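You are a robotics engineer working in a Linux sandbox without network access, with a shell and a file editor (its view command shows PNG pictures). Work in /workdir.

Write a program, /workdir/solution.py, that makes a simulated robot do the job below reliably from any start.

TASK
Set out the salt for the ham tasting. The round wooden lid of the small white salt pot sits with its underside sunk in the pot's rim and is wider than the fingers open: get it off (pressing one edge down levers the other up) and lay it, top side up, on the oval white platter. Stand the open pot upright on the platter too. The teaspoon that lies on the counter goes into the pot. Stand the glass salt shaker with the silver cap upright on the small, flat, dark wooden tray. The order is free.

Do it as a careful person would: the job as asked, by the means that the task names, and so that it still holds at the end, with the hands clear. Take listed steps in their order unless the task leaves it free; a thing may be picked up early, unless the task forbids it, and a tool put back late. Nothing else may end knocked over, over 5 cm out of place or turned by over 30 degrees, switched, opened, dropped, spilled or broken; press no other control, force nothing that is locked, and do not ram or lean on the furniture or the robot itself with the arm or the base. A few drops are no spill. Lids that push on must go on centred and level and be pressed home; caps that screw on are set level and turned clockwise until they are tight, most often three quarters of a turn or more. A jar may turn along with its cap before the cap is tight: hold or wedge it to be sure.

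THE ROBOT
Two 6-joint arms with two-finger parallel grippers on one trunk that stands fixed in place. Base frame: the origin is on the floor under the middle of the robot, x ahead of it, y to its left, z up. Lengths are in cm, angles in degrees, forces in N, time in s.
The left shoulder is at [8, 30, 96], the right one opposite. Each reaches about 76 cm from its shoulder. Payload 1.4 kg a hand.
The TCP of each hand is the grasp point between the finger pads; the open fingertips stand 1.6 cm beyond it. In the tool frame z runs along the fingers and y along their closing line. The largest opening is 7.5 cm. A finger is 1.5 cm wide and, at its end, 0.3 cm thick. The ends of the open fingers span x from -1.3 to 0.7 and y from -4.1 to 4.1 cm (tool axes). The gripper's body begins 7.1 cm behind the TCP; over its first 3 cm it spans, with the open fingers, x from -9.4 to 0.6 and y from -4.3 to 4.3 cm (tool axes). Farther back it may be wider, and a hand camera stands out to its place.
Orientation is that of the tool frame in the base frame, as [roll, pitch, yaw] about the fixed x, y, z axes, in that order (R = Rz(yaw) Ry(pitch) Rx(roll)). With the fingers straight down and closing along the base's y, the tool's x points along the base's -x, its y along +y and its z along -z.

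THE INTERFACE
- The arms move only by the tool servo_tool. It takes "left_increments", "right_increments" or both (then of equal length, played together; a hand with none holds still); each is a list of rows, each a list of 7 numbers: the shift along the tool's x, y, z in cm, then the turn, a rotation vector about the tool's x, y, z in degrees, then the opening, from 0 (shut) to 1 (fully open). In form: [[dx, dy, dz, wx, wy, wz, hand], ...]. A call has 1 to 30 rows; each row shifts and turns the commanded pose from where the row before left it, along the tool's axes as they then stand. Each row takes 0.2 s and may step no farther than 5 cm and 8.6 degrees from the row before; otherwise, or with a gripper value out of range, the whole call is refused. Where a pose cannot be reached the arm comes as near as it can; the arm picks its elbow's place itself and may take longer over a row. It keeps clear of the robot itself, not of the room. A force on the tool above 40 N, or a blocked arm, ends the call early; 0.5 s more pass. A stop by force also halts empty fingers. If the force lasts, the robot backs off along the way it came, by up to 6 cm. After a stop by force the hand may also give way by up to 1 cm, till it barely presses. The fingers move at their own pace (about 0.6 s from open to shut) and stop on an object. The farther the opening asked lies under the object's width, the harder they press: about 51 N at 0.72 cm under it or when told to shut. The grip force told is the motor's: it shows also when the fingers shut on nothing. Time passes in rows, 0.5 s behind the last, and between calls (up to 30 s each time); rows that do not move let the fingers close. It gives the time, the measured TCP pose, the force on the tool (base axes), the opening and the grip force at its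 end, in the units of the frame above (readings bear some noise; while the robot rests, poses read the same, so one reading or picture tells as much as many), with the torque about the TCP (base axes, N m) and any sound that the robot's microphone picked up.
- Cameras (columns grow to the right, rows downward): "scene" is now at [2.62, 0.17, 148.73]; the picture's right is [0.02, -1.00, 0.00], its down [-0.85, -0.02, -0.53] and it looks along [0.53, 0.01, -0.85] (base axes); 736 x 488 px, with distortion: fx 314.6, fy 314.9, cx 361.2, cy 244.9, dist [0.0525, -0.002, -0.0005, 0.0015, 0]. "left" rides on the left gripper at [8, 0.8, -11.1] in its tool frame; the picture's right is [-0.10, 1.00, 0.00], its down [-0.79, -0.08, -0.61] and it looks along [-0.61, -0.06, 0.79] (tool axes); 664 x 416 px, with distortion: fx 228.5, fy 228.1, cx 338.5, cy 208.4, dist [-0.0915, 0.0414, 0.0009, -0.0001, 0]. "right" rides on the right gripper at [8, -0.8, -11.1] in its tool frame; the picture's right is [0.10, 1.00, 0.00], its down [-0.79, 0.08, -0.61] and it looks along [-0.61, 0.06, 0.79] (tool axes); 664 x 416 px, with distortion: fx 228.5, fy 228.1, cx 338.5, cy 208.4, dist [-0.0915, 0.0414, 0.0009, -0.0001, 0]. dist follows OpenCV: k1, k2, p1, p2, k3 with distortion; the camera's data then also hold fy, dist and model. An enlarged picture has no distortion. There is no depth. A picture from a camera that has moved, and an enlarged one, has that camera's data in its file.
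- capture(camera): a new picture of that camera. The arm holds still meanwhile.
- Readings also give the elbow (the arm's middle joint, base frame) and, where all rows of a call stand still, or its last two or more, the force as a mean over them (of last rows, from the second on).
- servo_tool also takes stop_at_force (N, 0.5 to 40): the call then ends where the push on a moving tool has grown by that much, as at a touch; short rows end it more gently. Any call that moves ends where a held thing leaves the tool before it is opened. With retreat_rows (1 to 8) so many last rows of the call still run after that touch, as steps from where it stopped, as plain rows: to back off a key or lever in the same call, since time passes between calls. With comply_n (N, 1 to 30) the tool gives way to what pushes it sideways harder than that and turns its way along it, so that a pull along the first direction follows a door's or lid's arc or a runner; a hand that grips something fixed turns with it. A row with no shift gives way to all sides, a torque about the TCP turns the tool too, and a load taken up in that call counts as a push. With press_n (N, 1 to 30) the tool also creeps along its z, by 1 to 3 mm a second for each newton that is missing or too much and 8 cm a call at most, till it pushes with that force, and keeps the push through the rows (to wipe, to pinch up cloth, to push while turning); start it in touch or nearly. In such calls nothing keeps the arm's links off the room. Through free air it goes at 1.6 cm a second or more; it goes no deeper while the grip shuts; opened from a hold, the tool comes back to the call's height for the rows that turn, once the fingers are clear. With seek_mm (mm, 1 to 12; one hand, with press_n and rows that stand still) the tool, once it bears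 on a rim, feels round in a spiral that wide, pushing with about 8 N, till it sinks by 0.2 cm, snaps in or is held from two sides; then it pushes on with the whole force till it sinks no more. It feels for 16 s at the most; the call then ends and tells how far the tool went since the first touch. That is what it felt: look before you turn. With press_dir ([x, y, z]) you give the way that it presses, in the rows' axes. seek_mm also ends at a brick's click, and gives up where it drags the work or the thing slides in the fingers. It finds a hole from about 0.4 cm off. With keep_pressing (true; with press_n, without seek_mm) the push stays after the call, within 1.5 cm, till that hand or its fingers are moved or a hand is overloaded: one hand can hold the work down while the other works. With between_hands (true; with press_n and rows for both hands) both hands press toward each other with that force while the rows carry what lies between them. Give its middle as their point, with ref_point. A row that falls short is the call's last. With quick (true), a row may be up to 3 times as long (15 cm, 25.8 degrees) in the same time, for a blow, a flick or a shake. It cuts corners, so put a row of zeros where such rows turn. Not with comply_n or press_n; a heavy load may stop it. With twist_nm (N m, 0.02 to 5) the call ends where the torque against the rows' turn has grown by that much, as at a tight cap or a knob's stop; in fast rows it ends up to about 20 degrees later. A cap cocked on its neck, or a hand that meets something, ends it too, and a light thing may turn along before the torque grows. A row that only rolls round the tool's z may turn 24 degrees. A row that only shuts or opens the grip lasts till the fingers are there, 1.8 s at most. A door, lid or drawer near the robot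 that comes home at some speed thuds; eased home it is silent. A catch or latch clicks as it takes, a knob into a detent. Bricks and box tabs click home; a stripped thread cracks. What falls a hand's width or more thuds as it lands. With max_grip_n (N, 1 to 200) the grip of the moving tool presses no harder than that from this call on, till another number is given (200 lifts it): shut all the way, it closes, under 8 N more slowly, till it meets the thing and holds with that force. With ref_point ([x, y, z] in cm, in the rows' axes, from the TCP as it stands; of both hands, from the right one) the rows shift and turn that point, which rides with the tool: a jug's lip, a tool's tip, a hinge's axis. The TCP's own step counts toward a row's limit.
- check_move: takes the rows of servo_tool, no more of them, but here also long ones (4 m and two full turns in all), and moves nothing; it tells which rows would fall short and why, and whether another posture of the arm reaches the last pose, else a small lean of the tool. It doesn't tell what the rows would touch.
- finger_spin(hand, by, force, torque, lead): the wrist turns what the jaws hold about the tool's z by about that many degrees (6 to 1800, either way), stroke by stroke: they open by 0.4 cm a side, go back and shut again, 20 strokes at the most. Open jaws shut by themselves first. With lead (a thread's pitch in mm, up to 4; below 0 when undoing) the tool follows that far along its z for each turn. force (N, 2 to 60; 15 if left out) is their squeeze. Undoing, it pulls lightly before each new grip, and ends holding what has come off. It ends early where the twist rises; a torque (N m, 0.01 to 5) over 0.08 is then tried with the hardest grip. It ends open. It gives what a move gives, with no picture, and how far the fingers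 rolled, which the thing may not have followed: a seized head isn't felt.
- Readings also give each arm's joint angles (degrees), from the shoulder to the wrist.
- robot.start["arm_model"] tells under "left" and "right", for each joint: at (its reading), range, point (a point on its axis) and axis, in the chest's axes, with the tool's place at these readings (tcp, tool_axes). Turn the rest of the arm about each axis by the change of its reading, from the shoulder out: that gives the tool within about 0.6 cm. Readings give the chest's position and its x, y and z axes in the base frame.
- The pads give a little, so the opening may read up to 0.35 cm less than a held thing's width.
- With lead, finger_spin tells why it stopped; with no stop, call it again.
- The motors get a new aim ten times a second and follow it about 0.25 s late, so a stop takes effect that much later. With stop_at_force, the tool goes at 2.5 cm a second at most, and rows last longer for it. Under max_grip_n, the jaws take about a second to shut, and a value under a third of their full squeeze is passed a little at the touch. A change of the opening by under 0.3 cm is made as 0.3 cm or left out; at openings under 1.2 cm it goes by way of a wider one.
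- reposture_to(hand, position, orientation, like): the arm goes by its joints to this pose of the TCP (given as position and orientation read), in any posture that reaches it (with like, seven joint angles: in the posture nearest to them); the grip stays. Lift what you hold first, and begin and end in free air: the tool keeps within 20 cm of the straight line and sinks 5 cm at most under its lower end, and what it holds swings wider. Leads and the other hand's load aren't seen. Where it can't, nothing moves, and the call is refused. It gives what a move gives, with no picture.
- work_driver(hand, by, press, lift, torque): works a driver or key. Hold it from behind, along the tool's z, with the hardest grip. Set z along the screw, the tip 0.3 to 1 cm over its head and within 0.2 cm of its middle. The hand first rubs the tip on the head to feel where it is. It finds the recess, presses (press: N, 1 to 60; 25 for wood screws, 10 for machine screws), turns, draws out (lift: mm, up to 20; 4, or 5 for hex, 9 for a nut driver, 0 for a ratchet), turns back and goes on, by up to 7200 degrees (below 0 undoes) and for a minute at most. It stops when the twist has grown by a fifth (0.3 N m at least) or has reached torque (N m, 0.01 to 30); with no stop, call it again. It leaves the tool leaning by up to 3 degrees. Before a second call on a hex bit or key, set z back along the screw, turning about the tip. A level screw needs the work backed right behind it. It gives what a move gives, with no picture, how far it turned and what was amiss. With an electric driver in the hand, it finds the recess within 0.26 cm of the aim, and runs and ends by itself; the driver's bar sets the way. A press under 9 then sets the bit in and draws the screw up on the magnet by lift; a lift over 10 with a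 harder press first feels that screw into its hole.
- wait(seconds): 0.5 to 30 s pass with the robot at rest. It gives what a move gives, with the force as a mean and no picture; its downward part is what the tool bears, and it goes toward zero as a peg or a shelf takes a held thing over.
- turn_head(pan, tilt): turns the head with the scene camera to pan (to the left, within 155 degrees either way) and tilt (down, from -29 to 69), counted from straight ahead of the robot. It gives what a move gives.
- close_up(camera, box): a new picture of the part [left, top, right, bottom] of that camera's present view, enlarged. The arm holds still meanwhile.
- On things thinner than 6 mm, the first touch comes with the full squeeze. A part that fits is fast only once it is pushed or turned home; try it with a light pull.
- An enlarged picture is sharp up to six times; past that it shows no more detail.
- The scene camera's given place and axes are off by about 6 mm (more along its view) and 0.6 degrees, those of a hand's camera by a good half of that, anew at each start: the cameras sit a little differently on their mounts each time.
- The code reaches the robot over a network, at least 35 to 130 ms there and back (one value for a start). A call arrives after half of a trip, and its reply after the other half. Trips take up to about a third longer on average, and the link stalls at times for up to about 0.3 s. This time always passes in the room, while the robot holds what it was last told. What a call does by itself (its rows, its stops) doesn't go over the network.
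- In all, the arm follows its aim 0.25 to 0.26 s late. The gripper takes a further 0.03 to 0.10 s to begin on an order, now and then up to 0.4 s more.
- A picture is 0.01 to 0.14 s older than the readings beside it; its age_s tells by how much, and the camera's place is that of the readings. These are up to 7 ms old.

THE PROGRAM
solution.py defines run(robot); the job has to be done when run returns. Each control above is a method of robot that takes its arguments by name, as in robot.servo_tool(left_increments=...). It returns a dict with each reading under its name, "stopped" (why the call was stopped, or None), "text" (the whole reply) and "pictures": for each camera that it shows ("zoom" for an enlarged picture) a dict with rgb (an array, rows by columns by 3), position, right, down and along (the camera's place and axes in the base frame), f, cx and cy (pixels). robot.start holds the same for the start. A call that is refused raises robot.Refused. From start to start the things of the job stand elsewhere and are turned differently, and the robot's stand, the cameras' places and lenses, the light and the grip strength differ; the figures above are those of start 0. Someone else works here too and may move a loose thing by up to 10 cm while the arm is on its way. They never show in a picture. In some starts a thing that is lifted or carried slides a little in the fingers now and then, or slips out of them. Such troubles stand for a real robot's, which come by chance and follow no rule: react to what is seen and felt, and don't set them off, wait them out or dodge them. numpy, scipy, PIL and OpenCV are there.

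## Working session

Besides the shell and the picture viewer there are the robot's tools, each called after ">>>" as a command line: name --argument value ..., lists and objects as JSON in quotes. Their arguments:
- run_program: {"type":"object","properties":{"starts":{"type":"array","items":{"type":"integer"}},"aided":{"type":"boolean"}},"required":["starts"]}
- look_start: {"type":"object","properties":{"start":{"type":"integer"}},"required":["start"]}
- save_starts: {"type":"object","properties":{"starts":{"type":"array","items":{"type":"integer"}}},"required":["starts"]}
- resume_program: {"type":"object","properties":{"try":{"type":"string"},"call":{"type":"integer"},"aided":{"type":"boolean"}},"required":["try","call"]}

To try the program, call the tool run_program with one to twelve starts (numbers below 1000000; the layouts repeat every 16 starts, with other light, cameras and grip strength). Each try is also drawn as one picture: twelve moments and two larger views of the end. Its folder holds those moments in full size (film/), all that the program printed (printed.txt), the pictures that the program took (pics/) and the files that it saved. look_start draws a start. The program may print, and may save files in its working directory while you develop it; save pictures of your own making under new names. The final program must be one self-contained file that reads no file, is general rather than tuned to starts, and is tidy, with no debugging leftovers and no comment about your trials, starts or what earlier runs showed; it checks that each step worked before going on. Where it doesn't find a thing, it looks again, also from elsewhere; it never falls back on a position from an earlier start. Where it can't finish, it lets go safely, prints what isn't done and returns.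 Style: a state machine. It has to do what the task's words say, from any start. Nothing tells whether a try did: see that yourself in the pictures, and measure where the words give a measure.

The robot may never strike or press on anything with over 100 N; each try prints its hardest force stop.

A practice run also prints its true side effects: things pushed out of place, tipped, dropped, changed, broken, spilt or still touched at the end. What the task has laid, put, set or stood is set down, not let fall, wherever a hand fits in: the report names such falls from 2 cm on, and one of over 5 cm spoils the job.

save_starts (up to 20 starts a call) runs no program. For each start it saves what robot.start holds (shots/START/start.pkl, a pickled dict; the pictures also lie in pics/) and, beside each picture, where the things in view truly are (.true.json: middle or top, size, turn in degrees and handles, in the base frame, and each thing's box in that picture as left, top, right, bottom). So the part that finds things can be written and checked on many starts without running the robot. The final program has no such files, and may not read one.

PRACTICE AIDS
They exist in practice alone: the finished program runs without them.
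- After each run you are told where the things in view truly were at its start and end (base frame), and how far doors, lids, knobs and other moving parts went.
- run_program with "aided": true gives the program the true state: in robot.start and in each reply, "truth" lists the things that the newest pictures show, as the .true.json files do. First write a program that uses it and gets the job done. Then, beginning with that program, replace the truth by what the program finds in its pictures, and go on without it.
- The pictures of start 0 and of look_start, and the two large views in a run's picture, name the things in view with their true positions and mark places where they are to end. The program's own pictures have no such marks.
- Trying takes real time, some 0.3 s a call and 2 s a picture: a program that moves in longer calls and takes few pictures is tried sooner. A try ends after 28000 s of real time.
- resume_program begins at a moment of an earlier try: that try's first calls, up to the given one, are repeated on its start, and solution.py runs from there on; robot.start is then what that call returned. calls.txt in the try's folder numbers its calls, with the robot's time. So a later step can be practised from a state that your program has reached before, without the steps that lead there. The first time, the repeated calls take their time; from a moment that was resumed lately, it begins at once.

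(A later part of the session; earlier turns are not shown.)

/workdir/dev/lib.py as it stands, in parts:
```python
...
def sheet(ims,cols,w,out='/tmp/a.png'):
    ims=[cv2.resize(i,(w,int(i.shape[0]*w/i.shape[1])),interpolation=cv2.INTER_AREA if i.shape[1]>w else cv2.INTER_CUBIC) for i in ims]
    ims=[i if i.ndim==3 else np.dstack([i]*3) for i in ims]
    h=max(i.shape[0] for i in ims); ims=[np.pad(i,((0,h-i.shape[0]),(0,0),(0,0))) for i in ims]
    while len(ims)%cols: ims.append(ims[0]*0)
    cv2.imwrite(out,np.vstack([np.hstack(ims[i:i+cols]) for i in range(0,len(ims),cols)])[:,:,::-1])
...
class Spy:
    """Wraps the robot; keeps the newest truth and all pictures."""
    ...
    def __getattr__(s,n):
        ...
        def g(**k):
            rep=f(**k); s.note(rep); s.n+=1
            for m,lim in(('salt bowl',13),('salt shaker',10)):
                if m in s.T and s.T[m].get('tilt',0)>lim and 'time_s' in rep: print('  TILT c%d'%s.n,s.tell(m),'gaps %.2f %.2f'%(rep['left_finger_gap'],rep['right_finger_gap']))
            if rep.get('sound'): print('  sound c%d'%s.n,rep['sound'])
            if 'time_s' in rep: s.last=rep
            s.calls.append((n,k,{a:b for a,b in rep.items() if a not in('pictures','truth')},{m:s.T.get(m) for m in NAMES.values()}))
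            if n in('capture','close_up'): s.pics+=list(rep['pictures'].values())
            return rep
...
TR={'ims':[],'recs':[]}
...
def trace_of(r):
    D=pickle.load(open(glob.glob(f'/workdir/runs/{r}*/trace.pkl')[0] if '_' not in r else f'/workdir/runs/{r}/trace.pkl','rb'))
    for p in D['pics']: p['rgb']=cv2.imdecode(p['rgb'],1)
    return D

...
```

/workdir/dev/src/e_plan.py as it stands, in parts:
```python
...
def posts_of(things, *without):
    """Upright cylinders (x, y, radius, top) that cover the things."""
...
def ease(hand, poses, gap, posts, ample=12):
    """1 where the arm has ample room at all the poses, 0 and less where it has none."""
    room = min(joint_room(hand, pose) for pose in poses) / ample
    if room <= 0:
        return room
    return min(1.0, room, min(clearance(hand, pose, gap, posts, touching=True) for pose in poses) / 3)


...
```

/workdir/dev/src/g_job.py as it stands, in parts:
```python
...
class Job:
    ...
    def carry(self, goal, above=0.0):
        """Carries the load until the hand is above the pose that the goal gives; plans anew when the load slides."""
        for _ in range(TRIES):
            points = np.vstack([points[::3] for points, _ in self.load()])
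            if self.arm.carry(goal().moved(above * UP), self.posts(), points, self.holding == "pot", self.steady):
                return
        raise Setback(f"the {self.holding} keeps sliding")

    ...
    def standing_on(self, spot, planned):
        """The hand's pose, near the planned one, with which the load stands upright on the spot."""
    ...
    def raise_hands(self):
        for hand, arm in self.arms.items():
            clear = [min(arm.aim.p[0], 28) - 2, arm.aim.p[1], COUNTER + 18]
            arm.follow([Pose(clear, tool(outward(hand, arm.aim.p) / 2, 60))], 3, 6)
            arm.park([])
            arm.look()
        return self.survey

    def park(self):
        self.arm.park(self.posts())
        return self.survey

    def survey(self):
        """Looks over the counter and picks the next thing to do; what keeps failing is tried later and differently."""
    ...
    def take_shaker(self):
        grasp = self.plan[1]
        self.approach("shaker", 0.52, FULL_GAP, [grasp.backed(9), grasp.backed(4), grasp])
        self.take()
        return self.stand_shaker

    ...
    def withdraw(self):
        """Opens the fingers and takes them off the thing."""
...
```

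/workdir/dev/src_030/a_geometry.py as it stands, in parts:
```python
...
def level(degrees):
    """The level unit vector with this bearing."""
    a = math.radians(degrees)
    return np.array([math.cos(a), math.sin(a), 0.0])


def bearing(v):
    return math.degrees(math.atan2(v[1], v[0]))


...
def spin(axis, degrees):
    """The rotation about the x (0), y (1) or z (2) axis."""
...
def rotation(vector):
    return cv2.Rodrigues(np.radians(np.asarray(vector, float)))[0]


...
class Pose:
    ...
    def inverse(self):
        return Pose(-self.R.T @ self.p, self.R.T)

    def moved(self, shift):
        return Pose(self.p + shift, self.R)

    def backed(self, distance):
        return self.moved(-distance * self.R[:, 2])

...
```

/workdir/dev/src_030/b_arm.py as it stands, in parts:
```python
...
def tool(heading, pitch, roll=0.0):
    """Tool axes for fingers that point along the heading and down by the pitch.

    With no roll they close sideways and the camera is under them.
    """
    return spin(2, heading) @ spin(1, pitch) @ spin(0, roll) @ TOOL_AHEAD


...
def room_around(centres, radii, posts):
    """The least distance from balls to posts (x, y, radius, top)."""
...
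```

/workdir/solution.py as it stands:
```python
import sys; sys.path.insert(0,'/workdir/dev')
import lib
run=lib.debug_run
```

View /tmp/a.png

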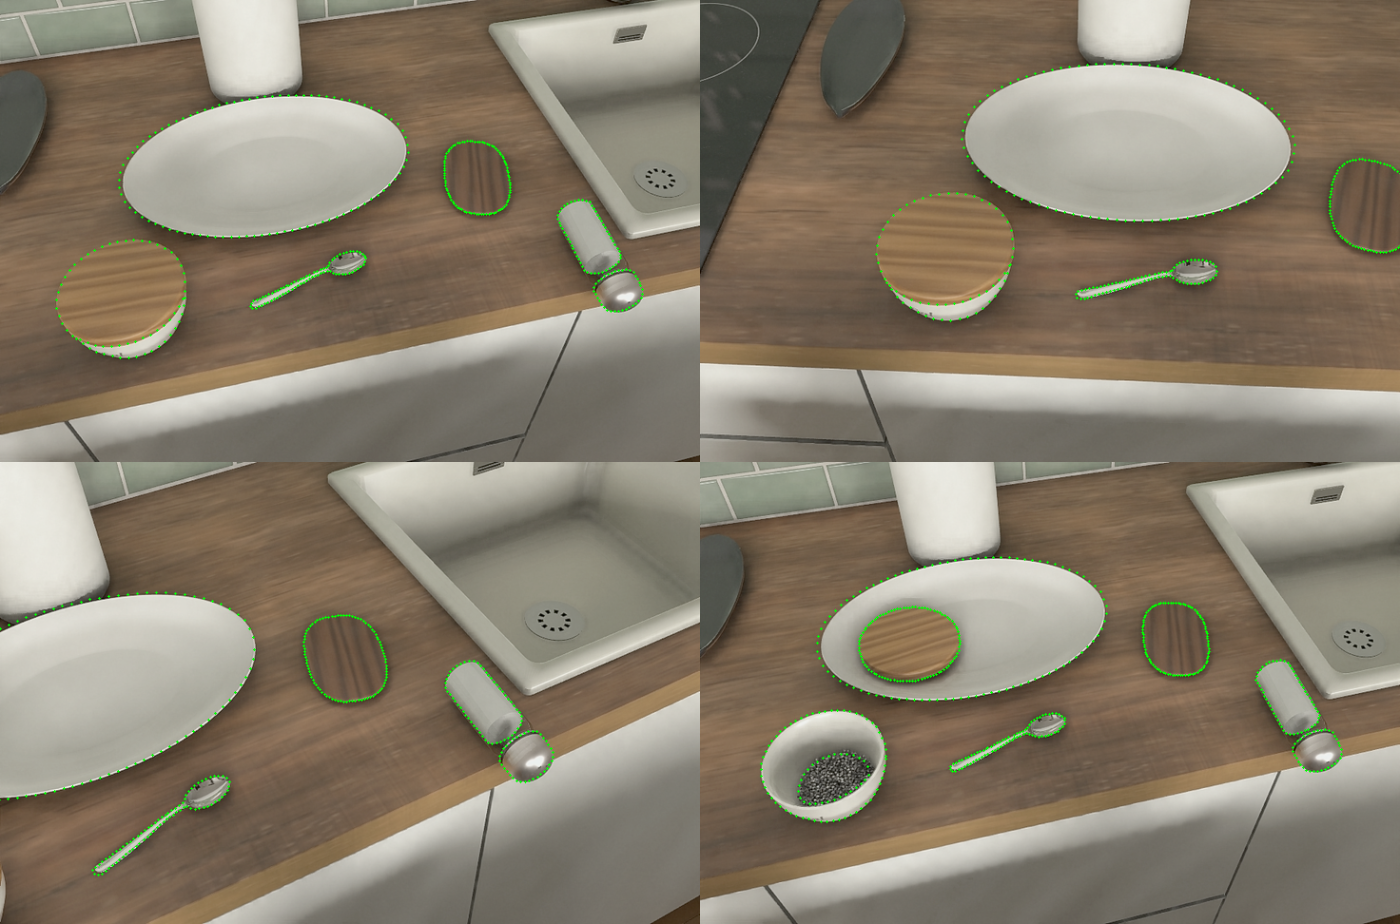

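>>> resume_program --try "030_start70" --call 28 --aided true

```text
start 70: the program ran to its end; ended at 443 s after 234 calls; force stops 0; side effects: none; picture: runs/031_start70/film.png
truly, at the start (base frame, cm): salt bowl lid middle [45.6, 12.0, 96.4], turned -90.0 degrees; serving platter middle [65.1, -5.0, 91.4], turned -90.0 degrees; teaspoon middle [46.8, -6.9, 90.7], turned -77.0 degrees; salt bowl middle [45.6, 12.0, 93.0], turned -90.0 degrees; salt shaker middle [42.4, -26.2, 96.1], turned 138.0 degrees; mill tray middle [57.9, -30.8, 90.4], turned 165.0 degrees; salt shaker cap middle [42.4, -26.2, 102.6], turned 138.0 degrees; hob four zone key middle [45.8, 53.8, 90.6], slid to -0.0 (shut 0.0, open 0.2); hob three zone key middle [45.8, 57.8, 90.6], slid to -0.0 (shut 0.0, open 0.2)
truly, at the end (base frame, cm): salt bowl lid middle [64.2, 2.3, 91.7], turned -75.0 degrees; serving platter middle [65.1, -5.0, 91.4], turned -90.0 degrees; teaspoon middle [67.1, -9.8, 95.4], turned -161.0 degrees; salt bowl middle [64.6, -10.3, 93.6], turned -115.0 degrees; salt shaker middle [58.2, -30.9, 97.0], turned -8.0 degrees; mill tray middle [57.9, -30.8, 90.4], turned 165.0 degrees; hob four zone key middle [45.8, 53.8, 90.6], slid to -0.0 (shut 0.0, open 0.2); hob three zone key middle [45.8, 57.8, 90.6], slid to -0.0 (shut 0.0, open 0.2); salt shaker cap middle [58.2, -30.9, 103.5], turned -8.0 degrees
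truly, parts that move: hob four zone key slides from 0 (shut) to 2 (open) mm: -0 at the start, -0 to -0 on the way, -0 at the end; hob three zone key slides from 0 (shut) to 2 (open) mm: -0 at the start, -0 to -0 on the way, -0 at the end; hob two zone key slides from 0 (shut) to 2 (open) mm: -0 at the start, -0 to -0 on the way, -0 at the end; hob one zone key slides from 0 (shut) to 2 (open) mm: -0 at the start, -0 to -0 on the way, -0 at the end; hob plus key slides from 0 (shut) to 2 (open) mm: -0 at the start, -0 to -0 on the way, -0 at the end; hob minus key slides from 0 (shut) to 2 (open) mm: -0 at the start, -0 to -0 on the way, -0 at the end; linen top drawer slides from 0 (shut) to 410 (open) mm: 0 at the start, 0 to 0 on the way, 0 at the end
```

```bash
cd /workdir/runs; grep -v '^$' 031_start70/printed.txt | grep -v TILT | cut -c1-190 | head -24
```

```text
survey t76 c11 plat 0.99 plat 1.00 shak 0.28- pot 0.93 spoo 0.98 shak 0.85 tray 0.93 | err 0.9 0.7 7.2 0.9 0.8/1 0.9
      bowl [45.6 12.  93. ] t0 |  lid [45.6 12.  96.4] t0 | poon [46.8 -6.9 90.7] t0 | aker [ 42.2 -38.9  92.3] t90 | tray [ 57.9 -30.8  90.4] t0 | tter [65.1 -5.  91.4] t0
  sight shaker t102 c13 q0.85 d [-0.97  0.3  -1.17] rot [0. 2. 1.] gap 7.51 aker [ 42.2 -38.9  92.3] t90
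  sight shaker t106 c16 q0.91 d [-0.07  0.05  0.09] rot [0. 0. 0.] gap 7.51 aker [ 42.2 -38.9  92.3] t90
  held shaker t128 c35 q0.92 d [ 0.01 -0.03  0.12] rot [-0. -0. -0.] gap 4.40 -> [ 42.1 -38.7  93.7] t86 aker [ 40.9 -38.8  93.8] t86
  held shaker t131 c37 q0.90 d [-0.02  0.   -0.  ] rot [0. 0. 0.] gap 4.40 -> [ 41.  -38.2  98.9] t86 aker [ 39.8 -38.3  99. ] t86
  held shaker t133 c39 q0.92 d [ 0.04 -0.   -0.01] rot [-0.  0. -0.] gap 4.40 -> [ 41.9 -37.1  98.3] t77 aker [ 40.8 -37.1  98.3] t78
  held shaker t135 c41 q0.83 d [ 0.02 -0.01 -0.05] rot [-0.  0. -0.] gap 4.40 -> [ 43.  -35.8  97.7] t65 aker [ 42.  -35.8  97.5] t67
  held shaker t138 c43 q0.89 d [-0.04  0.01  0.02] rot [0. 0. 0.] gap 4.40 -> [ 44.2 -33.9  97.5] t52 aker [ 43.2 -33.7  97.1] t54
  held shaker t139 c45 q0.96 d [-0.03 -0.    0.05] rot [-0. -0. -0.] gap 4.40 -> [ 45.4 -32.1  97.8] t39 aker [ 44.3 -31.9  97.4] t41
  held shaker t141 c47 q1.00 d [-0.02  0.01  0.04] rot [0. 0. 0.] gap 4.40 -> [ 46.6 -29.6  98.1] t26 aker [ 45.4 -29.5  97.6] t28
  held shaker t142 c49 q0.97 d [-0.01  0.    0.02] rot [0. 0. 0.] gap 4.40 -> [ 47.7 -26.6  98.5] t12 aker [ 46.5 -26.4  97.9] t14
  held shaker t144 c51 q1.00 d [ 0.04 -0.01  0.01] rot [-0.  0. -0.] gap 4.40 -> [ 48.4 -24.1  98.9] t2 aker [ 47.2 -23.9  98.1] t3
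survey t167 c64 plat 0.96 shak 0.93 pot 0.94 spoo 0.97 tray 0.94 | err 0.9 0.7 0.3 1.0 0.7/1 1.0
      bowl [45.6 12.  93. ] t0 |  lid [45.6 12.  96.4] t0 | poon [46.8 -6.9 90.7] t0 | aker [ 48.3 -23.8  96.1] t0 | tray [ 57.9 -30.8  90.4] t0 | tter [65.1 -5.  91.4] t0
  sight shaker t174 c66 q0.77 d [-0.97 -0.94 -1.16] rot [-2.  4. -1.] gap 7.51 aker [ 48.3 -23.8  96.1] t0
  sight shaker t180 c71 q0.79 d [-0.21 -0.06 -0.09] rot [-0.  0.  0.] gap 7.51 aker [ 48.3 -23.8  96.1] t0
  held shaker t190 c79 q0.93 d [ 0.21 -0.05  0.15] rot [-0. -1.  0.] gap 4.40 -> [ 47.4 -23.6  97.6] t2 aker [ 47.1 -23.8  97.7] t3
  held shaker t191 c81 q0.94 d [ 0.05  0.   -0.11] rot [ 0. -1. -0.] gap 4.40 -> [ 50.8 -27.9  99.3] t1 aker [ 50.6 -28.   99.4] t3
  held shaker t193 c83 q0.89 d [ 0.05 -0.01  0.  ] rot [-0. -1.  0.] gap 4.40 -> [ 52.9 -30.5  99.5] t1 aker [ 52.8 -30.7  99.7] t3
  held shaker t194 c85 q0.87 d [-0.01  0.01 -0.04] rot [-0. -0.  0.] gap 4.40 -> [ 54.4 -31.   99.3] t1 aker [ 54.3 -31.2  99.4] t3
  sight tray t194 c85 q0.84 d [-0.05  0.51  0.31] rot [ 0. -1.  1.] gap 4.40 tray [ 57.9 -30.8  90.4] t0
survey t214 c98 plat 0.97 shak 0.96 pot 0.92 spoo 0.97 tray 0.91 | err 0.9 0.7 0.2 1.0 0.7/1 1.0
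      bowl [45.6 12.  93. ] t0 |  lid [45.6 12.  96.4] t0 | poon [46.8 -6.9 90.7] t0 | aker [ 58.2 -30.9  97. ] t0 | tray [ 57.9 -30.8  90.4] t0 | tter [65.1 -5.  91.4] t0
```

View /workdir/runs/031_start70/seq.png

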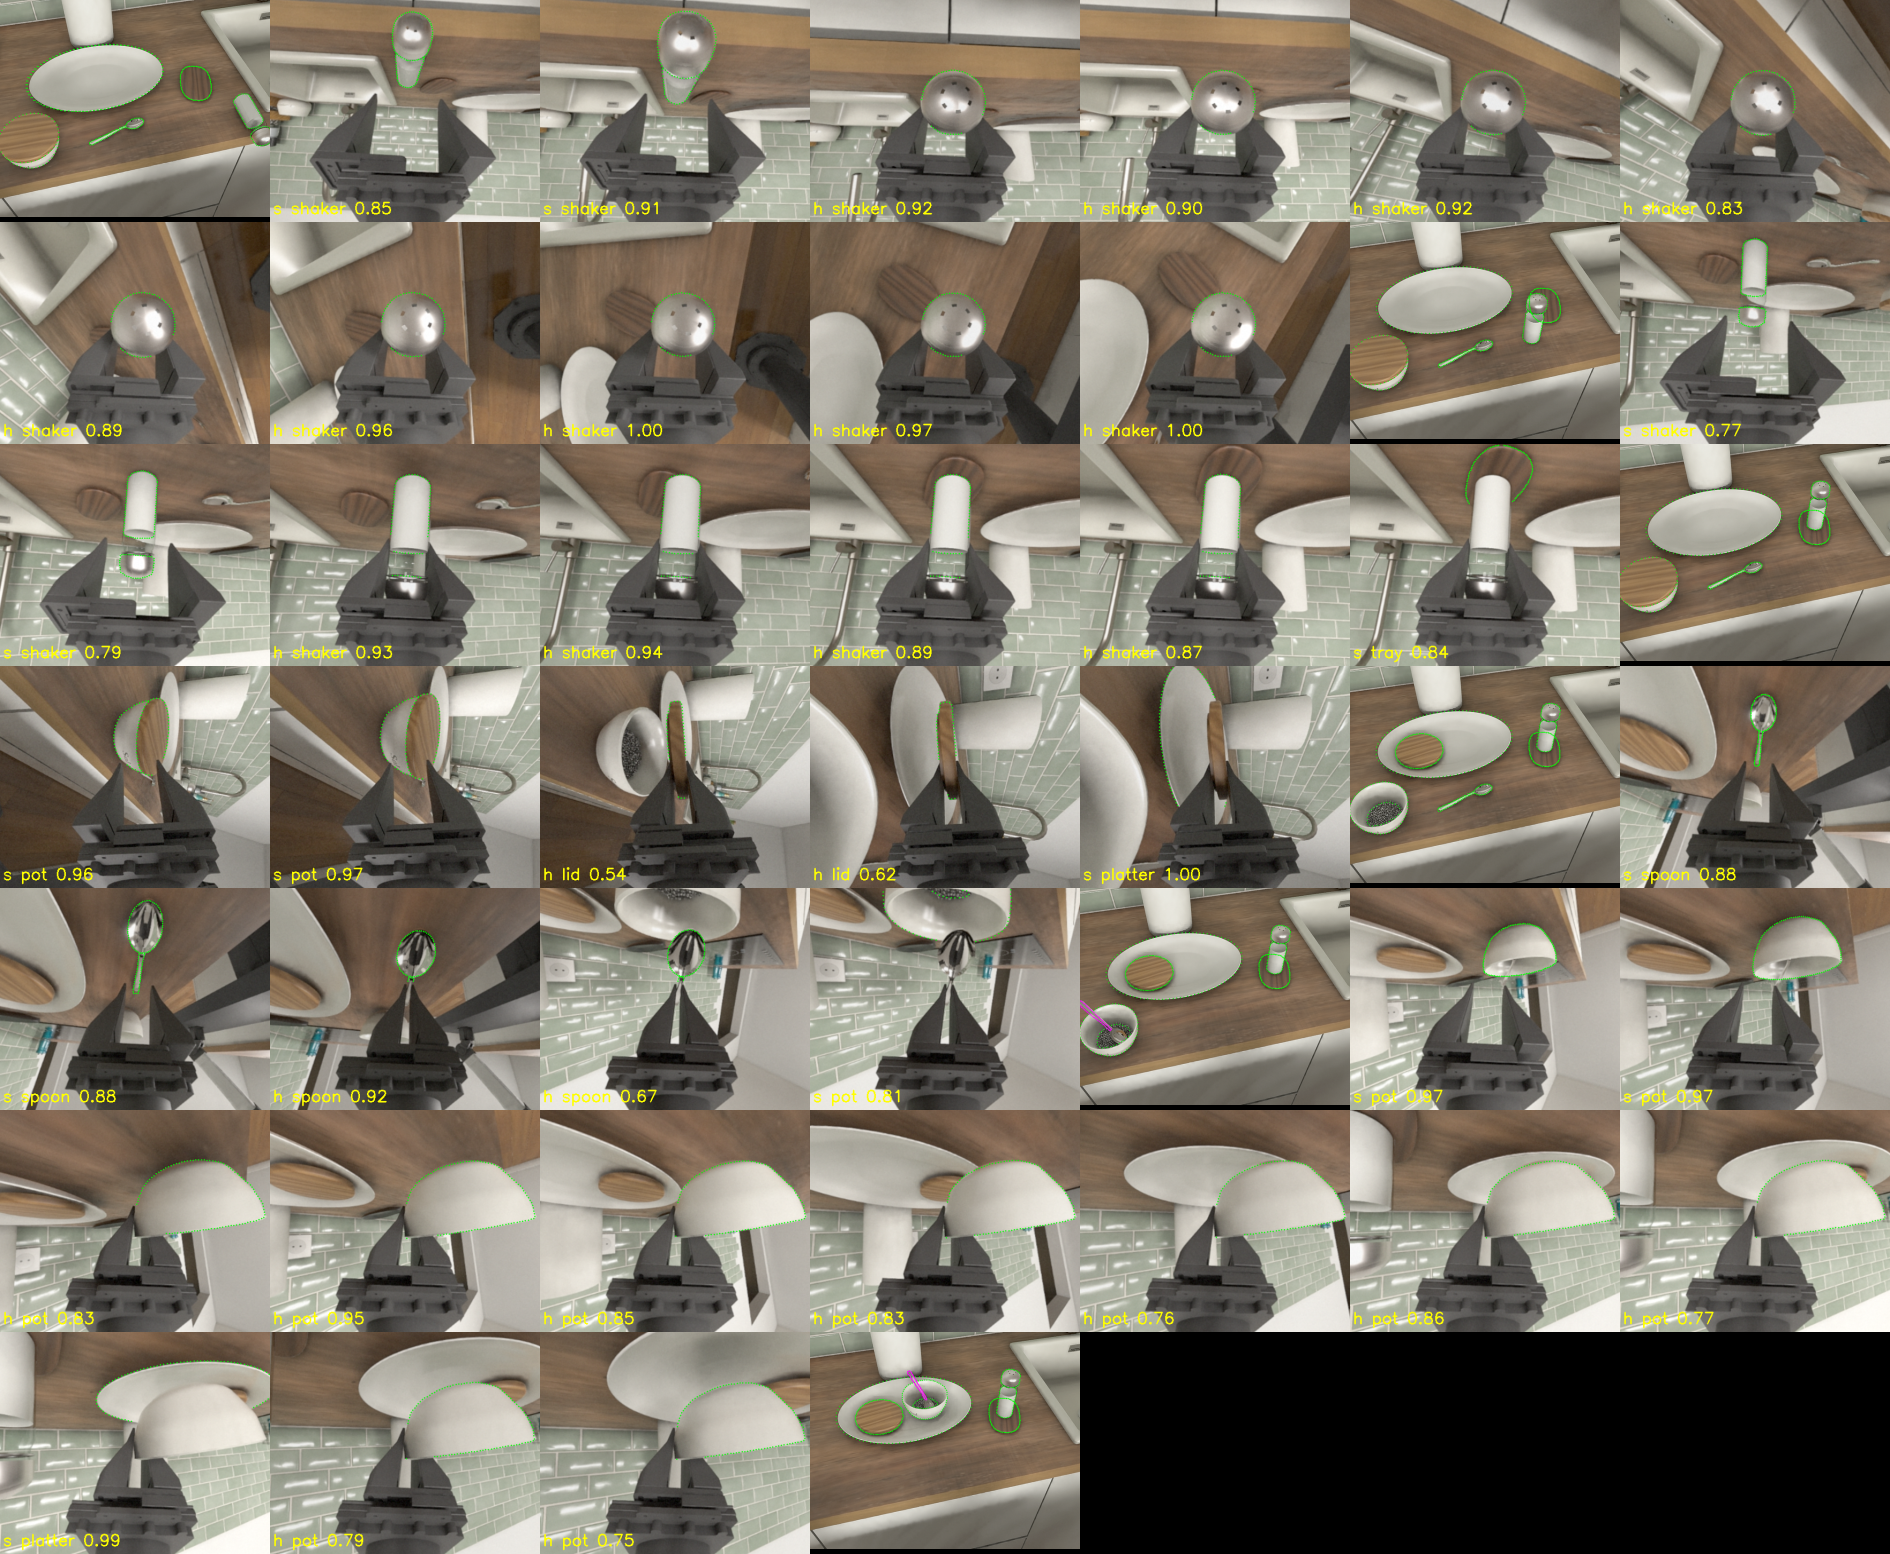

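```bash
cd /workdir/dev; cat >> lib.py <<'E'

def topple_run(robot):
    """Practice scenario: tips the shaker over, then lets the job deal with the shaker alone."""
    global undone
    robot=Spy(robot); full=undone
    undone=lambda th:{k:v for k,v in full(th).items() if k=='shaker'}
    try:
        job=Job(robot); job.raise_hands(); job.survey(); job.take_shaker()
        rng=np.random.default_rng(int(robot.start['left_position'][0]*100+robot.start['right_position'][1]*1e4)%99991)
        th=job.things
        for _ in range(500):
            foot=th['shaker'].p+(th['tray'].p-th['shaker'].p)*rng.uniform(0,.7)+[rng.uniform(0,3),0,0]; h=rng.uniform(-150,150)
            pts=foot+np.outer((3,7,11,15),level(h))
            up=job.standing_on(foot+1.6*UP,job.plan[1])@job.held
            pose=Pose(up.p,rotation(38*np.cross(UP,level(h)))@up.R)@job.held.inverse()
            if room_around(pts,2.4,posts_of(th,'shaker','tray'))>1 and pts[-1,0]>min(th['spoon'].p[0],th['shaker'].p[0])-3 and pts[-1,1]>th['tray'].p[1]-5 and ease(job.arm.hand,[pose],4.4,posts_of(th,'shaker','tray'),5)>.2: break
        print('topple toward %.0f from'%h,foot)
        try: job.carry(lambda:pose)
        except Setback as e: print(e)
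        job.withdraw(); job.park(); robot.wait(seconds=4)
        job.raise_hands=lambda:job.survey
        job.run()
    finally:
        undone=full
        if TR['ims']: sheet(TR['ims'],7,270,'seq.png')
        for p in robot.pics: p['rgb']=cv2.imencode('.png',p['rgb'])[1]
        pickle.dump(dict(recs=TR['recs'],pics=robot.pics,calls=robot.calls),open('trace.pkl','wb')); print('\n'*3000)
E
sed -i "s/for m,lim in(('salt bowl',13),('salt shaker',10)):/for m,lim in(('salt bowl',13),):/" lib.py
printf "import sys; sys.path.insert(0,'/workdir/dev')\nimport lib\nrun=lib.topple_run\n" > /workdir/solution.py
```

```text
(no output)
```

>>> run_program --starts '[37,39,44,33,41,43]' --aided true

```text
start 37: the program ran to its end; ended at 81 s after 42 calls; force stops 0; side effects: salt shaker tipped; picture: runs/032_start37/film.png
truly, at the start (base frame, cm): salt bowl lid middle [46.9, 32.0, 96.4], turned -90.0 degrees; serving platter middle [66.4, 15.0, 91.4], turned -90.0 degrees; teaspoon middle [45.7, 18.5, 90.7], turned -135.0 degrees; salt bowl middle [46.9, 32.0, 93.0], turned -90.0 degrees; salt shaker middle [45.0, 3.3, 96.1], turned 64.0 degrees; mill tray middle [57.1, -14.3, 90.4], turned -18.0 degrees; hob four zone key middle [45.8, 73.8, 90.6], slid to -0.0 (shut 0.0, open 0.2); hob two zone key middle [45.8, 81.8, 90.6], slid to -0.0 (shut 0.0, open 0.2); hob one zone key middle [45.8, 85.8, 90.6], slid to -0.0 (shut 0.0, open 0.2); hob plus key middle [45.8, 91.8, 90.6], slid to -0.0 (shut 0.0, open 0.2); salt shaker cap middle [45.0, 3.3, 102.6], turned 64.0 degrees; hob minus key middle [45.8, 95.8, 90.6], slid to -0.0 (shut 0.0, open 0.2); hob power key middle [45.8, 99.8, 90.6], slid to -0.0 (shut 0.0, open 0.2)
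truly, at the end (base frame, cm): salt bowl lid middle [46.9, 32.0, 96.4], turned -90.0 degrees; serving platter middle [66.4, 15.0, 91.4], turned -90.0 degrees; teaspoon middle [45.7, 18.5, 90.7], turned -135.0 degrees; salt bowl middle [46.9, 32.0, 93.0], turned -90.0 degrees; salt shaker middle [64.1, -4.7, 92.2], turned -106.0 degrees; mill tray middle [57.1, -14.3, 90.4], turned -17.0 degrees; hob four zone key middle [45.8, 73.8, 90.6], slid to -0.0 (shut 0.0, open 0.2)
truly, parts that move: hob four zone key slides from 0 (shut) to 2 (open) mm: -0 at the start, -0 to -0 on the way, -0 at the end; hob two zone key slides from 0 (shut) to 2 (open) mm: -0 at the start, -0 to -0 on the way, -0 at the end; hob one zone key slides from 0 (shut) to 2 (open) mm: -0 at the start, -0 to -0 on the way, -0 at the end; hob plus key slides from 0 (shut) to 2 (open) mm: -0 at the start, -0 to -0 on the way, -0 at the end; hob minus key slides from 0 (shut) to 2 (open) mm: -0 at the start, -0 to -0 on the way, -0 at the end; hob power key slides from 0 (shut) to 2 (open) mm: -0 at the start, -0 to -0 on the way, -0 at the end; linen top drawer slides from 0 (shut) to 410 (open) mm: 0 at the start, 0 to 0 on the way, 0 at the end

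start 39: the program ran to its end; ended at 78 s after 39 calls; force stops 0; side effects: salt shaker tipped; picture: runs/032_start39/film.png
truly, at the start (base frame, cm): salt bowl lid middle [43.5, 22.0, 96.4], turned -90.0 degrees; serving platter middle [63.0, 5.0, 91.4], turned -90.0 degrees; teaspoon middle [43.3, 3.9, 90.7], turned -44.0 degrees; salt bowl middle [43.5, 22.0, 93.0], turned -90.0 degrees; salt shaker middle [45.8, -7.6, 96.1], turned 57.0 degrees; mill tray middle [65.2, -22.5, 90.4], turned -1.0 degrees; salt shaker cap middle [45.8, -7.6, 102.6], turned 57.0 degrees; hob four zone key middle [45.8, 63.8, 90.6], slid to -0.0 (shut 0.0, open 0.2)
truly, at the end (base frame, cm): salt bowl lid middle [43.5, 22.0, 96.4], turned -90.0 degrees; serving platter middle [63.0, 5.0, 91.4], turned -90.0 degrees; teaspoon middle [43.3, 3.9, 90.7], turned -44.0 degrees; salt bowl middle [43.5, 22.0, 93.0], turned -90.0 degrees; salt shaker middle [59.2, -15.3, 92.7], turned 27.0 degrees; mill tray middle [65.2, -22.5, 90.4], turned -1.0 degrees; hob four zone key middle [45.8, 63.8, 90.6], slid to -0.0 (shut 0.0, open 0.2); hob three zone key middle [45.8, 67.8, 90.6], slid to -0.0 (shut 0.0, open 0.2); hob two zone key middle [45.8, 71.8, 90.6], slid to -0.0 (shut 0.0, open 0.2); hob one zone key middle [45.8, 75.8, 90.6], slid to -0.0 (shut 0.0, open 0.2)
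truly, parts that move: hob four zone key slides from 0 (shut) to 2 (open) mm: -0 at the start, -0 to -0 on the way, -0 at the end; hob three zone key slides from 0 (shut) to 2 (open) mm: -0 at the start, -0 to -0 on the way, -0 at the end; hob two zone key slides from 0 (shut) to 2 (open) mm: -0 at the start, -0 to -0 on the way, -0 at the end; hob one zone key slides from 0 (shut) to 2 (open) mm: -0 at the start, -0 to -0 on the way, -0 at the end; linen top drawer slides from 0 (shut) to 410 (open) mm: 0 at the start, 0 to 0 on the way, 0 at the end

start 44: the program ran to its end; ended at 231 s after 133 calls; force stops 0; side effects: none; picture: runs/032_start44/film.png
truly, at the start (base frame, cm): salt bowl lid middle [50.0, 28.2, 96.4], turned -90.0 degrees; serving platter middle [69.5, 11.2, 91.4], turned -90.0 degrees; teaspoon middle [45.8, 11.1, 90.7], turned 64.0 degrees; salt bowl middle [50.0, 28.2, 93.0], turned -90.0 degrees; salt shaker middle [43.6, -14.0, 96.1], turned -13.0 degrees; mill tray middle [63.5, -15.2, 90.4], turned -15.0 degrees; salt shaker cap middle [43.6, -14.0, 102.6], turned -13.0 degrees
truly, at the end (base frame, cm): salt bowl lid middle [50.0, 28.2, 96.4], turned -90.0 degrees; serving platter middle [69.5, 11.2, 91.4], turned -90.0 degrees; teaspoon middle [45.8, 11.1, 90.7], turned 64.0 degrees; salt bowl middle [50.0, 28.2, 93.0], turned -90.0 degrees; salt shaker middle [64.0, -15.1, 97.0], turned 171.0 degrees; mill tray middle [63.5, -15.2, 90.4], turned -15.0 degrees; hob four zone key middle [45.8, 63.8, 90.6], slid to -0.0 (shut 0.0, open 0.2); hob three zone key middle [45.8, 67.8, 90.6], slid to -0.0 (shut 0.0, open 0.2); hob two zone key middle [45.8, 71.8, 90.6], slid to -0.0 (shut 0.0,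 open 0.2); hob one zone key middle [45.8, 75.8, 90.6], slid to -0.0 (shut 0.0, open 0.2)
truly, parts that move: hob four zone key slides from 0 (shut) to 2 (open) mm: -0 at the start, -0 to -0 on the way, -0 at the end; hob three zone key slides from 0 (shut) to 2 (open) mm: -0 at the start, -0 to -0 on the way, -0 at the end; hob two zone key slides from 0 (shut) to 2 (open) mm: -0 at the start, -0 to -0 on the way, -0 at the end; hob one zone key slides from 0 (shut) to 2 (open) mm: -0 at the start, -0 to -0 on the way, -0 at the end; linen top drawer slides from 0 (shut) to 410 (open) mm: 0 at the start, 0 to 0 on the way, 0 at the end

start 33: the program ran to its end; ended at 220 s after 131 calls; force stops 0; side effects: none; picture: runs/032_start33/film.png
truly, at the start (base frame, cm): salt bowl lid middle [50.0, 34.8, 96.4], turned -90.0 degrees; serving platter middle [69.5, 17.8, 91.4], turned -90.0 degrees; teaspoon middle [46.4, 15.5, 90.7], turned 93.0 degrees; salt bowl middle [50.0, 34.8, 93.0], turned -90.0 degrees; salt shaker middle [47.8, 3.4, 96.1], turned 53.0 degrees; mill tray middle [49.4, -15.9, 90.4], turned -46.0 degrees; hob four zone key middle [45.8, 73.8, 90.6], slid to -0.0 (shut 0.0, open 0.2); hob three zone key middle [45.8, 77.8, 90.6], slid to -0.0 (shut 0.0, open 0.2); hob two zone key middle [45.8, 81.8, 90.6], slid to -0.0 (shut 0.0, open 0.2); hob one zone key middle [45.8, 85.8, 90.6], slid to -0.0 (shut 0.0, open 0.2); hob plus key middle [45.8, 91.8, 90.6], slid to -0.0 (shut 0.0, open 0.2); salt shaker cap middle [47.8, 3.4, 102.6], turned 53.0 degrees
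truly, at the end (base frame, cm): salt bowl lid middle [50.0, 34.8, 96.4], turned -90.0 degrees; serving platter middle [69.5, 17.8, 91.4], turned -90.0 degrees; teaspoon middle [46.4, 15.5, 90.7], turned 93.0 degrees; salt bowl middle [50.0, 34.8, 93.0], turned -90.0 degrees; salt shaker middle [49.8, -15.8, 97.0], turned -135.0 degrees; mill tray middle [49.4, -15.9, 90.4], turned -46.0 degrees; hob four zone key middle [45.8, 73.8, 90.6], slid to -0.0 (shut 0.0, open 0.2); hob three zone key middle [45.8, 77.8, 90.6], slid to -0.0 (shut 0.0, open 0.2); salt shaker cap middle [49.8, -15.8, 103.5], turned -135.0 degrees
truly, parts that move: hob four zone key slides from 0 (shut) to 2 (open) mm: -0 at the start, -0 to -0 on the way, -0 at the end; hob three zone key slides from 0 (shut) to 2 (open) mm: -0 at the start, -0 to -0 on the way, -0 at the end; hob two zone key slides from 0 (shut) to 2 (open) mm: -0 at the start, -0 to -0 on the way, -0 at the end; hob one zone key slides from 0 (shut) to 2 (open) mm: -0 at the start, -0 to -0 on the way, -0 at the end; hob plus key slides from 0 (shut) to 2 (open) mm: -0 at the start, -0 to -0 on the way, -0 at the end; linen top drawer slides from 0 (shut) to 410 (open) mm: 0 at the start, 0 to 0 on the way, 0 at the end

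start 41: the program ran to its end; ended at 295 s after 168 calls; force stops 0; side effects: none; picture: runs/032_start41/film.png
truly, at the start (base frame, cm): salt bowl lid middle [40.0, 16.1, 96.4], turned -90.0 degrees; serving platter middle [59.5, -0.9, 91.4], turned -90.0 degrees; teaspoon middle [37.1, -11.3, 90.7], turned -157.0 degrees; salt bowl middle [40.0, 16.1, 93.0], turned -90.0 degrees; salt shaker middle [41.2, -20.1, 96.1], turned -15.0 degrees; mill tray middle [58.9, -33.0, 90.4], turned 52.0 degrees; hob four zone key middle [35.8, 53.8, 90.6], slid to -0.0 (shut 0.0, open 0.2); hob three zone key middle [35.8, 57.8, 90.6], slid to -0.0 (shut 0.0, open 0.2); salt shaker cap middle [41.2, -20.1, 102.6], turned -15.0 degrees; hob two zone key middle [35.8, 61.8, 90.6], slid to -0.0 (shut 0.0, open 0.2); hob one zone key middle [35.8, 65.8, 90.6], slid to -0.0 (shut 0.0, open 0.2); spoon rest middle [71.3, 28.5, 91.0], turned -90.0 degrees
truly, at the end (base frame, cm): salt bowl lid middle [40.0, 16.1, 96.4], turned -90.0 degrees; serving platter middle [59.5, -0.9, 91.4], turned -90.0 degrees; teaspoon middle [37.1, -11.3, 90.7], turned -157.0 degrees; salt bowl middle [40.0, 16.1, 93.0], turned -90.0 degrees; salt shaker middle [58.4, -32.9, 97.0], turned 106.0 degrees; mill tray middle [58.9, -33.0, 90.4], turned 52.0 degrees; hob four zone key middle [35.8, 53.8, 90.6], slid to -0.0 (shut 0.0, open 0.2); hob three zone key middle [35.8, 57.8, 90.6], slid to -0.0 (shut 0.0, open 0.2); hob two zone key middle [35.8, 61.8, 90.6], slid to -0.0 (shut 0.0, open 0.2); hob one zone key middle [35.8, 65.8, 90.6], slid to -0.0 (shut 0.0, open 0.2); hob plus key middle [35.8, 71.8, 90.6], slid to -0.0 (shut 0.0, open 0.2); hob minus key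 middle [35.8, 75.8, 90.6], slid to -0.0 (shut 0.0, open 0.2); hob power key middle [35.8, 79.8, 90.6], slid to -0.0 (shut 0.0, open 0.2); salt shaker cap middle [58.4, -32.9, 103.5], turned 106.0 degrees
truly, parts that move: hob four zone key slides from 0 (shut) to 2 (open) mm: -0 at the start, -0 to -0 on the way, -0 at the end; hob three zone key slides from 0 (shut) to 2 (open) mm: -0 at the start, -0 to -0 on the way, -0 at the end; hob two zone key slides from 0 (shut) to 2 (open) mm: -0 at the start, -0 to -0 on the way, -0 at the end; hob one zone key slides from 0 (shut) to 2 (open) mm: -0 at the start, -0 to -0 on the way, -0 at the end; hob plus key slides from 0 (shut) to 2 (open) mm: -0 at the start, -0 to -0 on the way, -0 at the end; hob minus key slides from 0 (shut) to 2 (open) mm: -0 at the start, -0 to -0 on the way, -0 at the end; hob power key slides from 0 (shut) to 2 (open) mm: -0 at the start, -0 to -0 on the way, -0 at the end; linen top drawer slides from 0 (shut) to 410 (open) mm: 0 at the start, 0 to 0 on the way, 0 at the end

start 43: the program ran to its end; ended at 213 s after 129 calls; force stops 0; side effects: none; picture: runs/032_start43/film.png
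truly, at the start (base frame, cm): salt bowl lid middle [50.0, -0.5, 96.4], turned -90.0 degrees; serving platter middle [69.5, -17.5, 91.4], turned -90.0 degrees; teaspoon middle [43.3, -16.5, 90.7], turned 78.0 degrees; salt bowl middle [50.0, -0.5, 93.0], turned -90.0 degrees; salt shaker middle [47.0, -29.9, 96.1], turned -91.0 degrees; mill tray middle [58.0, -40.5, 90.4], turned 0.0 degrees; salt shaker cap middle [47.0, -29.9, 102.6], turned -91.0 degrees; hob four zone key middle [45.8, 53.8, 90.6], slid to -0.0 (shut 0.0, open 0.2); hob three zone key middle [45.8, 57.8, 90.6], slid to -0.0 (shut 0.0, open 0.2); linen top drawer middle [56.9, -8.5, 58.0], slid to 0.0 (shut 0.0, open 41.0)
truly, at the end (base frame, cm): salt bowl lid middle [50.0, -0.5, 96.4], turned -90.0 degrees; serving platter middle [69.5, -17.5, 91.4], turned -90.0 degrees; teaspoon middle [43.3, -16.5, 90.7], turned 78.0 degrees; salt bowl middle [50.0, -0.5, 93.0], turned -90.0 degrees; salt shaker middle [58.8, -40.7, 97.0], turned -105.0 degrees; mill tray middle [58.0, -40.5, 90.4], turned 0.0 degrees; hob four zone key middle [45.8, 53.8, 90.6], slid to -0.0 (shut 0.0, open 0.2); hob three zone key middle [45.8, 57.8, 90.6], slid to -0.0 (shut 0.0, open 0.2); hob two zone key middle [45.8, 61.8, 90.6], slid to -0.0 (shut 0.0, open 0.2); hob one zone key middle [45.8, 65.8, 90.6], slid to -0.0 (shut 0.0, open 0.2); salt shaker cap middle [58.8, -40.7, 103.5], turned -105.0 degrees; hob plus key middle [45.8, 71.8, 90.6], slid to -0.0 (shut 0.0, open 0.2)
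truly, parts that move: hob four zone key slides from 0 (shut) to 2 (open) mm: -0 at the start, -0 to -0 on the way, -0 at the end; hob three zone key slides from 0 (shut) to 2 (open) mm: -0 at the start, -0 to -0 on the way, -0 at the end; linen top drawer slides from 0 (shut) to 410 (open) mm: 0 at the start, 0 to 0 on the way, 0 at the end; hob two zone key slides from 0 (shut) to 2 (open) mm: -0 at the start, -0 to -0 on the way, -0 at the end; hob one zone key slides from 0 (shut) to 2 (open) mm: -0 at the start, -0 to -0 on the way, -0 at the end; hob plus key slides from 0 (shut) to 2 (open) mm: -0 at the start, -0 to -0 on the way, -0 at the end; hob minus key slides from 0 (shut) to 2 (open) mm: -0 at the start, -0 to -0 on the way, -0 at the end; tap lever turns from 0 (shut) to 60 (open) degrees: 0 at the start, 0 to 0 on the way, 0 at the end
```

```bash
cd /workdir/runs; for d in 032*; do echo == $d; grep -v '^$' $d/printed.txt | grep -E '^topple|^survey|^[a-z_]+:|Not done|set out|sound' | cut -c1-150; done; cd ../dev; cat > /tmp/t.py <<'E'
import sys,time; sys.path.insert(0,'/workdir/dev')
from lib import *
ims=[]
for s in (37,39,44,33,41,43):
    D=trace_of('032_start%d'%s); r=[r for r in D['recs'] if r['tag']=='survey'][1]
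    ims.append(D['pics'][r['pic']]['rgb'])
sheet(ims,3,500)
E
python /tmp/t.py
```

```text
== 032_start33
survey t16 c11 plat 0.94 plat 1.00 shak 0.97 pot 0.92 spoo 0.95 tray 0.94 | err 0.5 0.4 0.2 0.6 0.5/-0 0.6
topple toward -86 from [48.19  2.74 90.  ]
survey t79 c40 plat 1.00 shak 0.28- pot 0.91 spoo 0.95 shak 0.79 tray 0.88 | err 0.5 0.4 6.2 0.6 0.6/-0 0.6
survey t168 c93 plat 1.00 shak 0.94 pot 0.93 spoo 0.97 tray 0.91 | err 0.5 0.4 0.2 0.6 0.5/-0 0.6
survey t220 c131 plat 1.00 shak 0.90 pot 0.92 spoo 0.98 tray 0.94 | err 0.5 0.4 0.2 0.6 0.5/-0 0.6
The salt is set out.
== 032_start37
survey t16 c11 plat 0.97 plat 0.98 shak 0.91 pot 0.86 spoo 0.99 tray 0.75 | err 1.7 2.0 1.8 1.3 1.4/-0 1.3
topple toward -42 from [50.69 -7.48 90.  ]
survey t81 c42 plat 0.96 shak 0.27- pot 0.86 spoo 0.98 shak 0.74 tray 0.81 | err 1.7 2.0 7.9 1.3 1.4/-0 1.3
Not done: the shaker is not on the tray
== 032_start39
survey t13 c9 plat 0.91 plat 0.94 shak 0.86 pot 0.86 spoo 0.97 tray 0.76 | err 0.4 1.0 0.7 0.1 0.3/0 0.1
topple toward -63 from [ 51.91 -11.86  90.  ]
survey t78 c39 plat 0.93 shak 0.51- pot 0.84 spoo 0.96 shak 0.80 tray 0.82 | err 0.4 0.9 6.7 0.1 0.2/0 0.1
Not done: the shaker is not on the tray
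== 032_start41
survey t14 c11 plat 0.99 plat 0.86 shak 0.98 pot 0.95 spoo 0.93 tray 0.76 | err 1.3 1.3 1.2 1.6 1.7/1 1.6
topple toward -52 from [ 47.01 -23.19  90.  ]
survey t72 c36 plat 0.84 shak 0.29- pot 0.89 spoo 0.94 shak 0.72 tray 0.84 | err 1.3 1.4 5.0 1.6 1.7/1 1.6
survey t154 c83 plat 0.82 shak 0.34- pot 0.88 spoo 0.93 shak 0.88 tray 0.82 | err 1.3 1.4 6.6 1.6 1.8/1 1.6
survey t246 c137 plat 0.80 shak 0.91 pot 0.88 spoo 0.94 tray 0.71 | err 1.3 1.3 1.2 1.6 1.8/1 1.6
survey t295 c168 plat 0.84 shak 0.86 pot 0.87 spoo 0.94 tray 0.80 | err 1.3 1.4 1.0 1.6 1.8/1 1.6
The salt is set out.
== 032_start43
survey t18 c11 plat 0.96 plat 1.00 shak 0.97 pot 0.79 spoo 0.95 tray 0.74 | err 0.9 0.5 0.7 0.9 0.9/-1 0.9
topple toward 95 from [ 53.19 -34.92  90.  ]
survey t75 c39 plat 1.00 shak 0.30- pot 0.80 spoo 0.97 shak 0.84 tray 0.87 | err 0.9 0.7 7.1 0.9 0.8/-1 0.9
survey t162 c93 plat 0.94 shak 0.87 pot 0.82 spoo 0.97 tray 0.85 | err 0.9 0.7 0.7 0.9 0.8/-1 0.9
survey t213 c129 plat 1.00 shak 0.75 pot 0.78 spoo 0.96 tray 0.76 | err 0.9 0.7 0.8 0.9 0.8/-1 0.9
The salt is set out.
== 032_start44
survey t14 c9 plat 0.96 plat 1.00 shak 0.96 pot 0.94 spoo 1.00 tray 0.83 | err 0.7 0.6 0.5 0.6 0.5/-1 0.6
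topple toward 96 from [ 56.58 -15.2   90.  ]
survey t79 c37 plat 1.00 shak 0.23- pot 0.90 spoo 1.00 shak 0.81 tray 0.90 | err 0.7 0.6 6.8 0.6 0.5/-1 0.6
survey t179 c98 plat 1.00 shak 0.98 pot 0.90 spoo 1.00 tray 0.81 | err 0.7 0.7 0.6 0.6 0.5/-1 0.6
survey t231 c133 plat 1.00 shak 0.96 pot 0.92 spoo 1.00 tray 0.91 | err 0.7 0.6 0.8 0.6 0.5/-1 0.6
The salt is set out.
```

View /tmp/a.png

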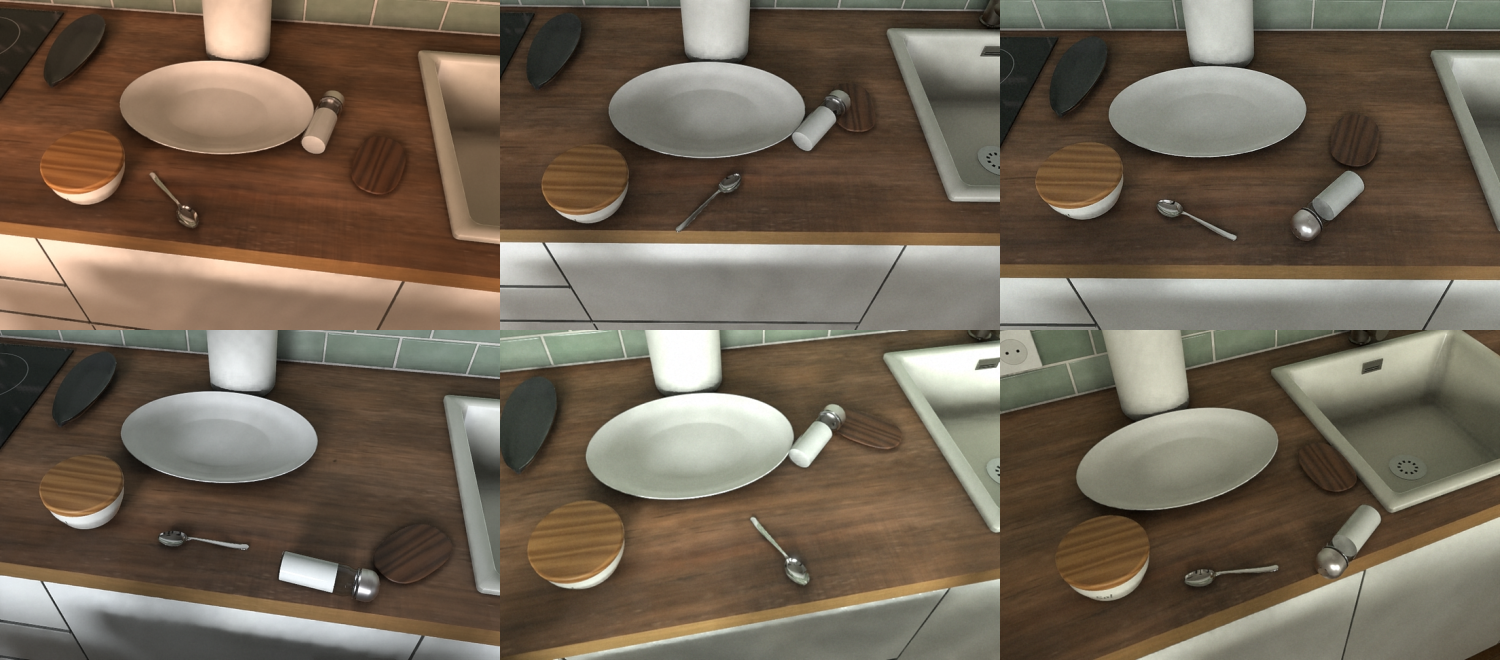

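```bash
cd /workdir/dev; cat > /tmp/t.py <<'E'
import sys,time; sys.path.insert(0,'/workdir/dev')
from lib import *
for s in (37,39):
    D=trace_of('032_start%d'%s); r=[r for r in D['recs'] if r['tag']=='survey'][1]
    th={n:Pose(*p) for n,p in r['things'].items()}; lying=th['shaker']@ON_ITS_SIDE.inverse(); print(lying.p,bearing(lying.R[:,0]))
    for gap in (7.5,6):
      for place in (-3,0.5,5):
        o=[]
        for posts in (posts_of(th,'shaker','tray'),[]):
            b=(-9,)
            for hand, way, pitch, lean in itertools.product(SIDE, (0, 180), (48, 56, 64, 72, 108, 116, 124), (0, 8, -8, 16, -16)):
                grasp = lying @ Pose([place, 0, 2.0 + abs(lean) / 18], spin(2, way) @ spin(0, lean) @ tool(0, pitch))
                room = ease(hand, [grasp, grasp.backed(3), grasp.moved(4 * UP)], gap, posts, 7)
                b=max(b,(round(float(room),2),hand,way,pitch,lean))
            o.append(b)
        print(gap,place,o)
E
python /tmp/t.py
```

```text
[62.99 -5.32 90.  ] -16.139497100225167
7.5 -3 [(0.05, 'right', 0, 48, 16), (1.0, 'right', 0, 48, 16)]
7.5 0.5 [(-0.2, 'right', 0, 48, 16), (-0.2, 'right', 0, 48, 16)]
7.5 5 [(-1.97, 'right', 0, 48, 16), (-1.97, 'right', 0, 48, 16)]
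6 -3 [(-0.02, 'right', 0, 48, 16), (1.0, 'right', 0, 48, 16)]
6 0.5 [(-0.2, 'right', 0, 48, 16), (-0.2, 'right', 0, 48, 16)]
6 5 [(-1.97, 'right', 0, 48, 16), (-1.97, 'right', 0, 48, 16)]
[ 59.4  -15.61  90.  ] -38.41985400376108
7.5 -3 [(0.05, 'right', 0, 48, 16), (1.0, 'right', 0, 64, 16)]
7.5 0.5 [(0.07, 'right', 0, 48, 16), (1.0, 'right', 0, 56, 16)]
7.5 5 [(0.87, 'right', 0, 48, 16), (1.0, 'right', 0, 48, 16)]
6 -3 [(-0.02, 'right', 0, 48, 16), (1.0, 'right', 0, 64, 16)]
6 0.5 [(0.1, 'right', 0, 48, 16), (1.0, 'right', 0, 56, 16)]
6 5 [(0.87, 'right', 0, 48, 16), (1.0, 'right', 0, 48, 16)]
```

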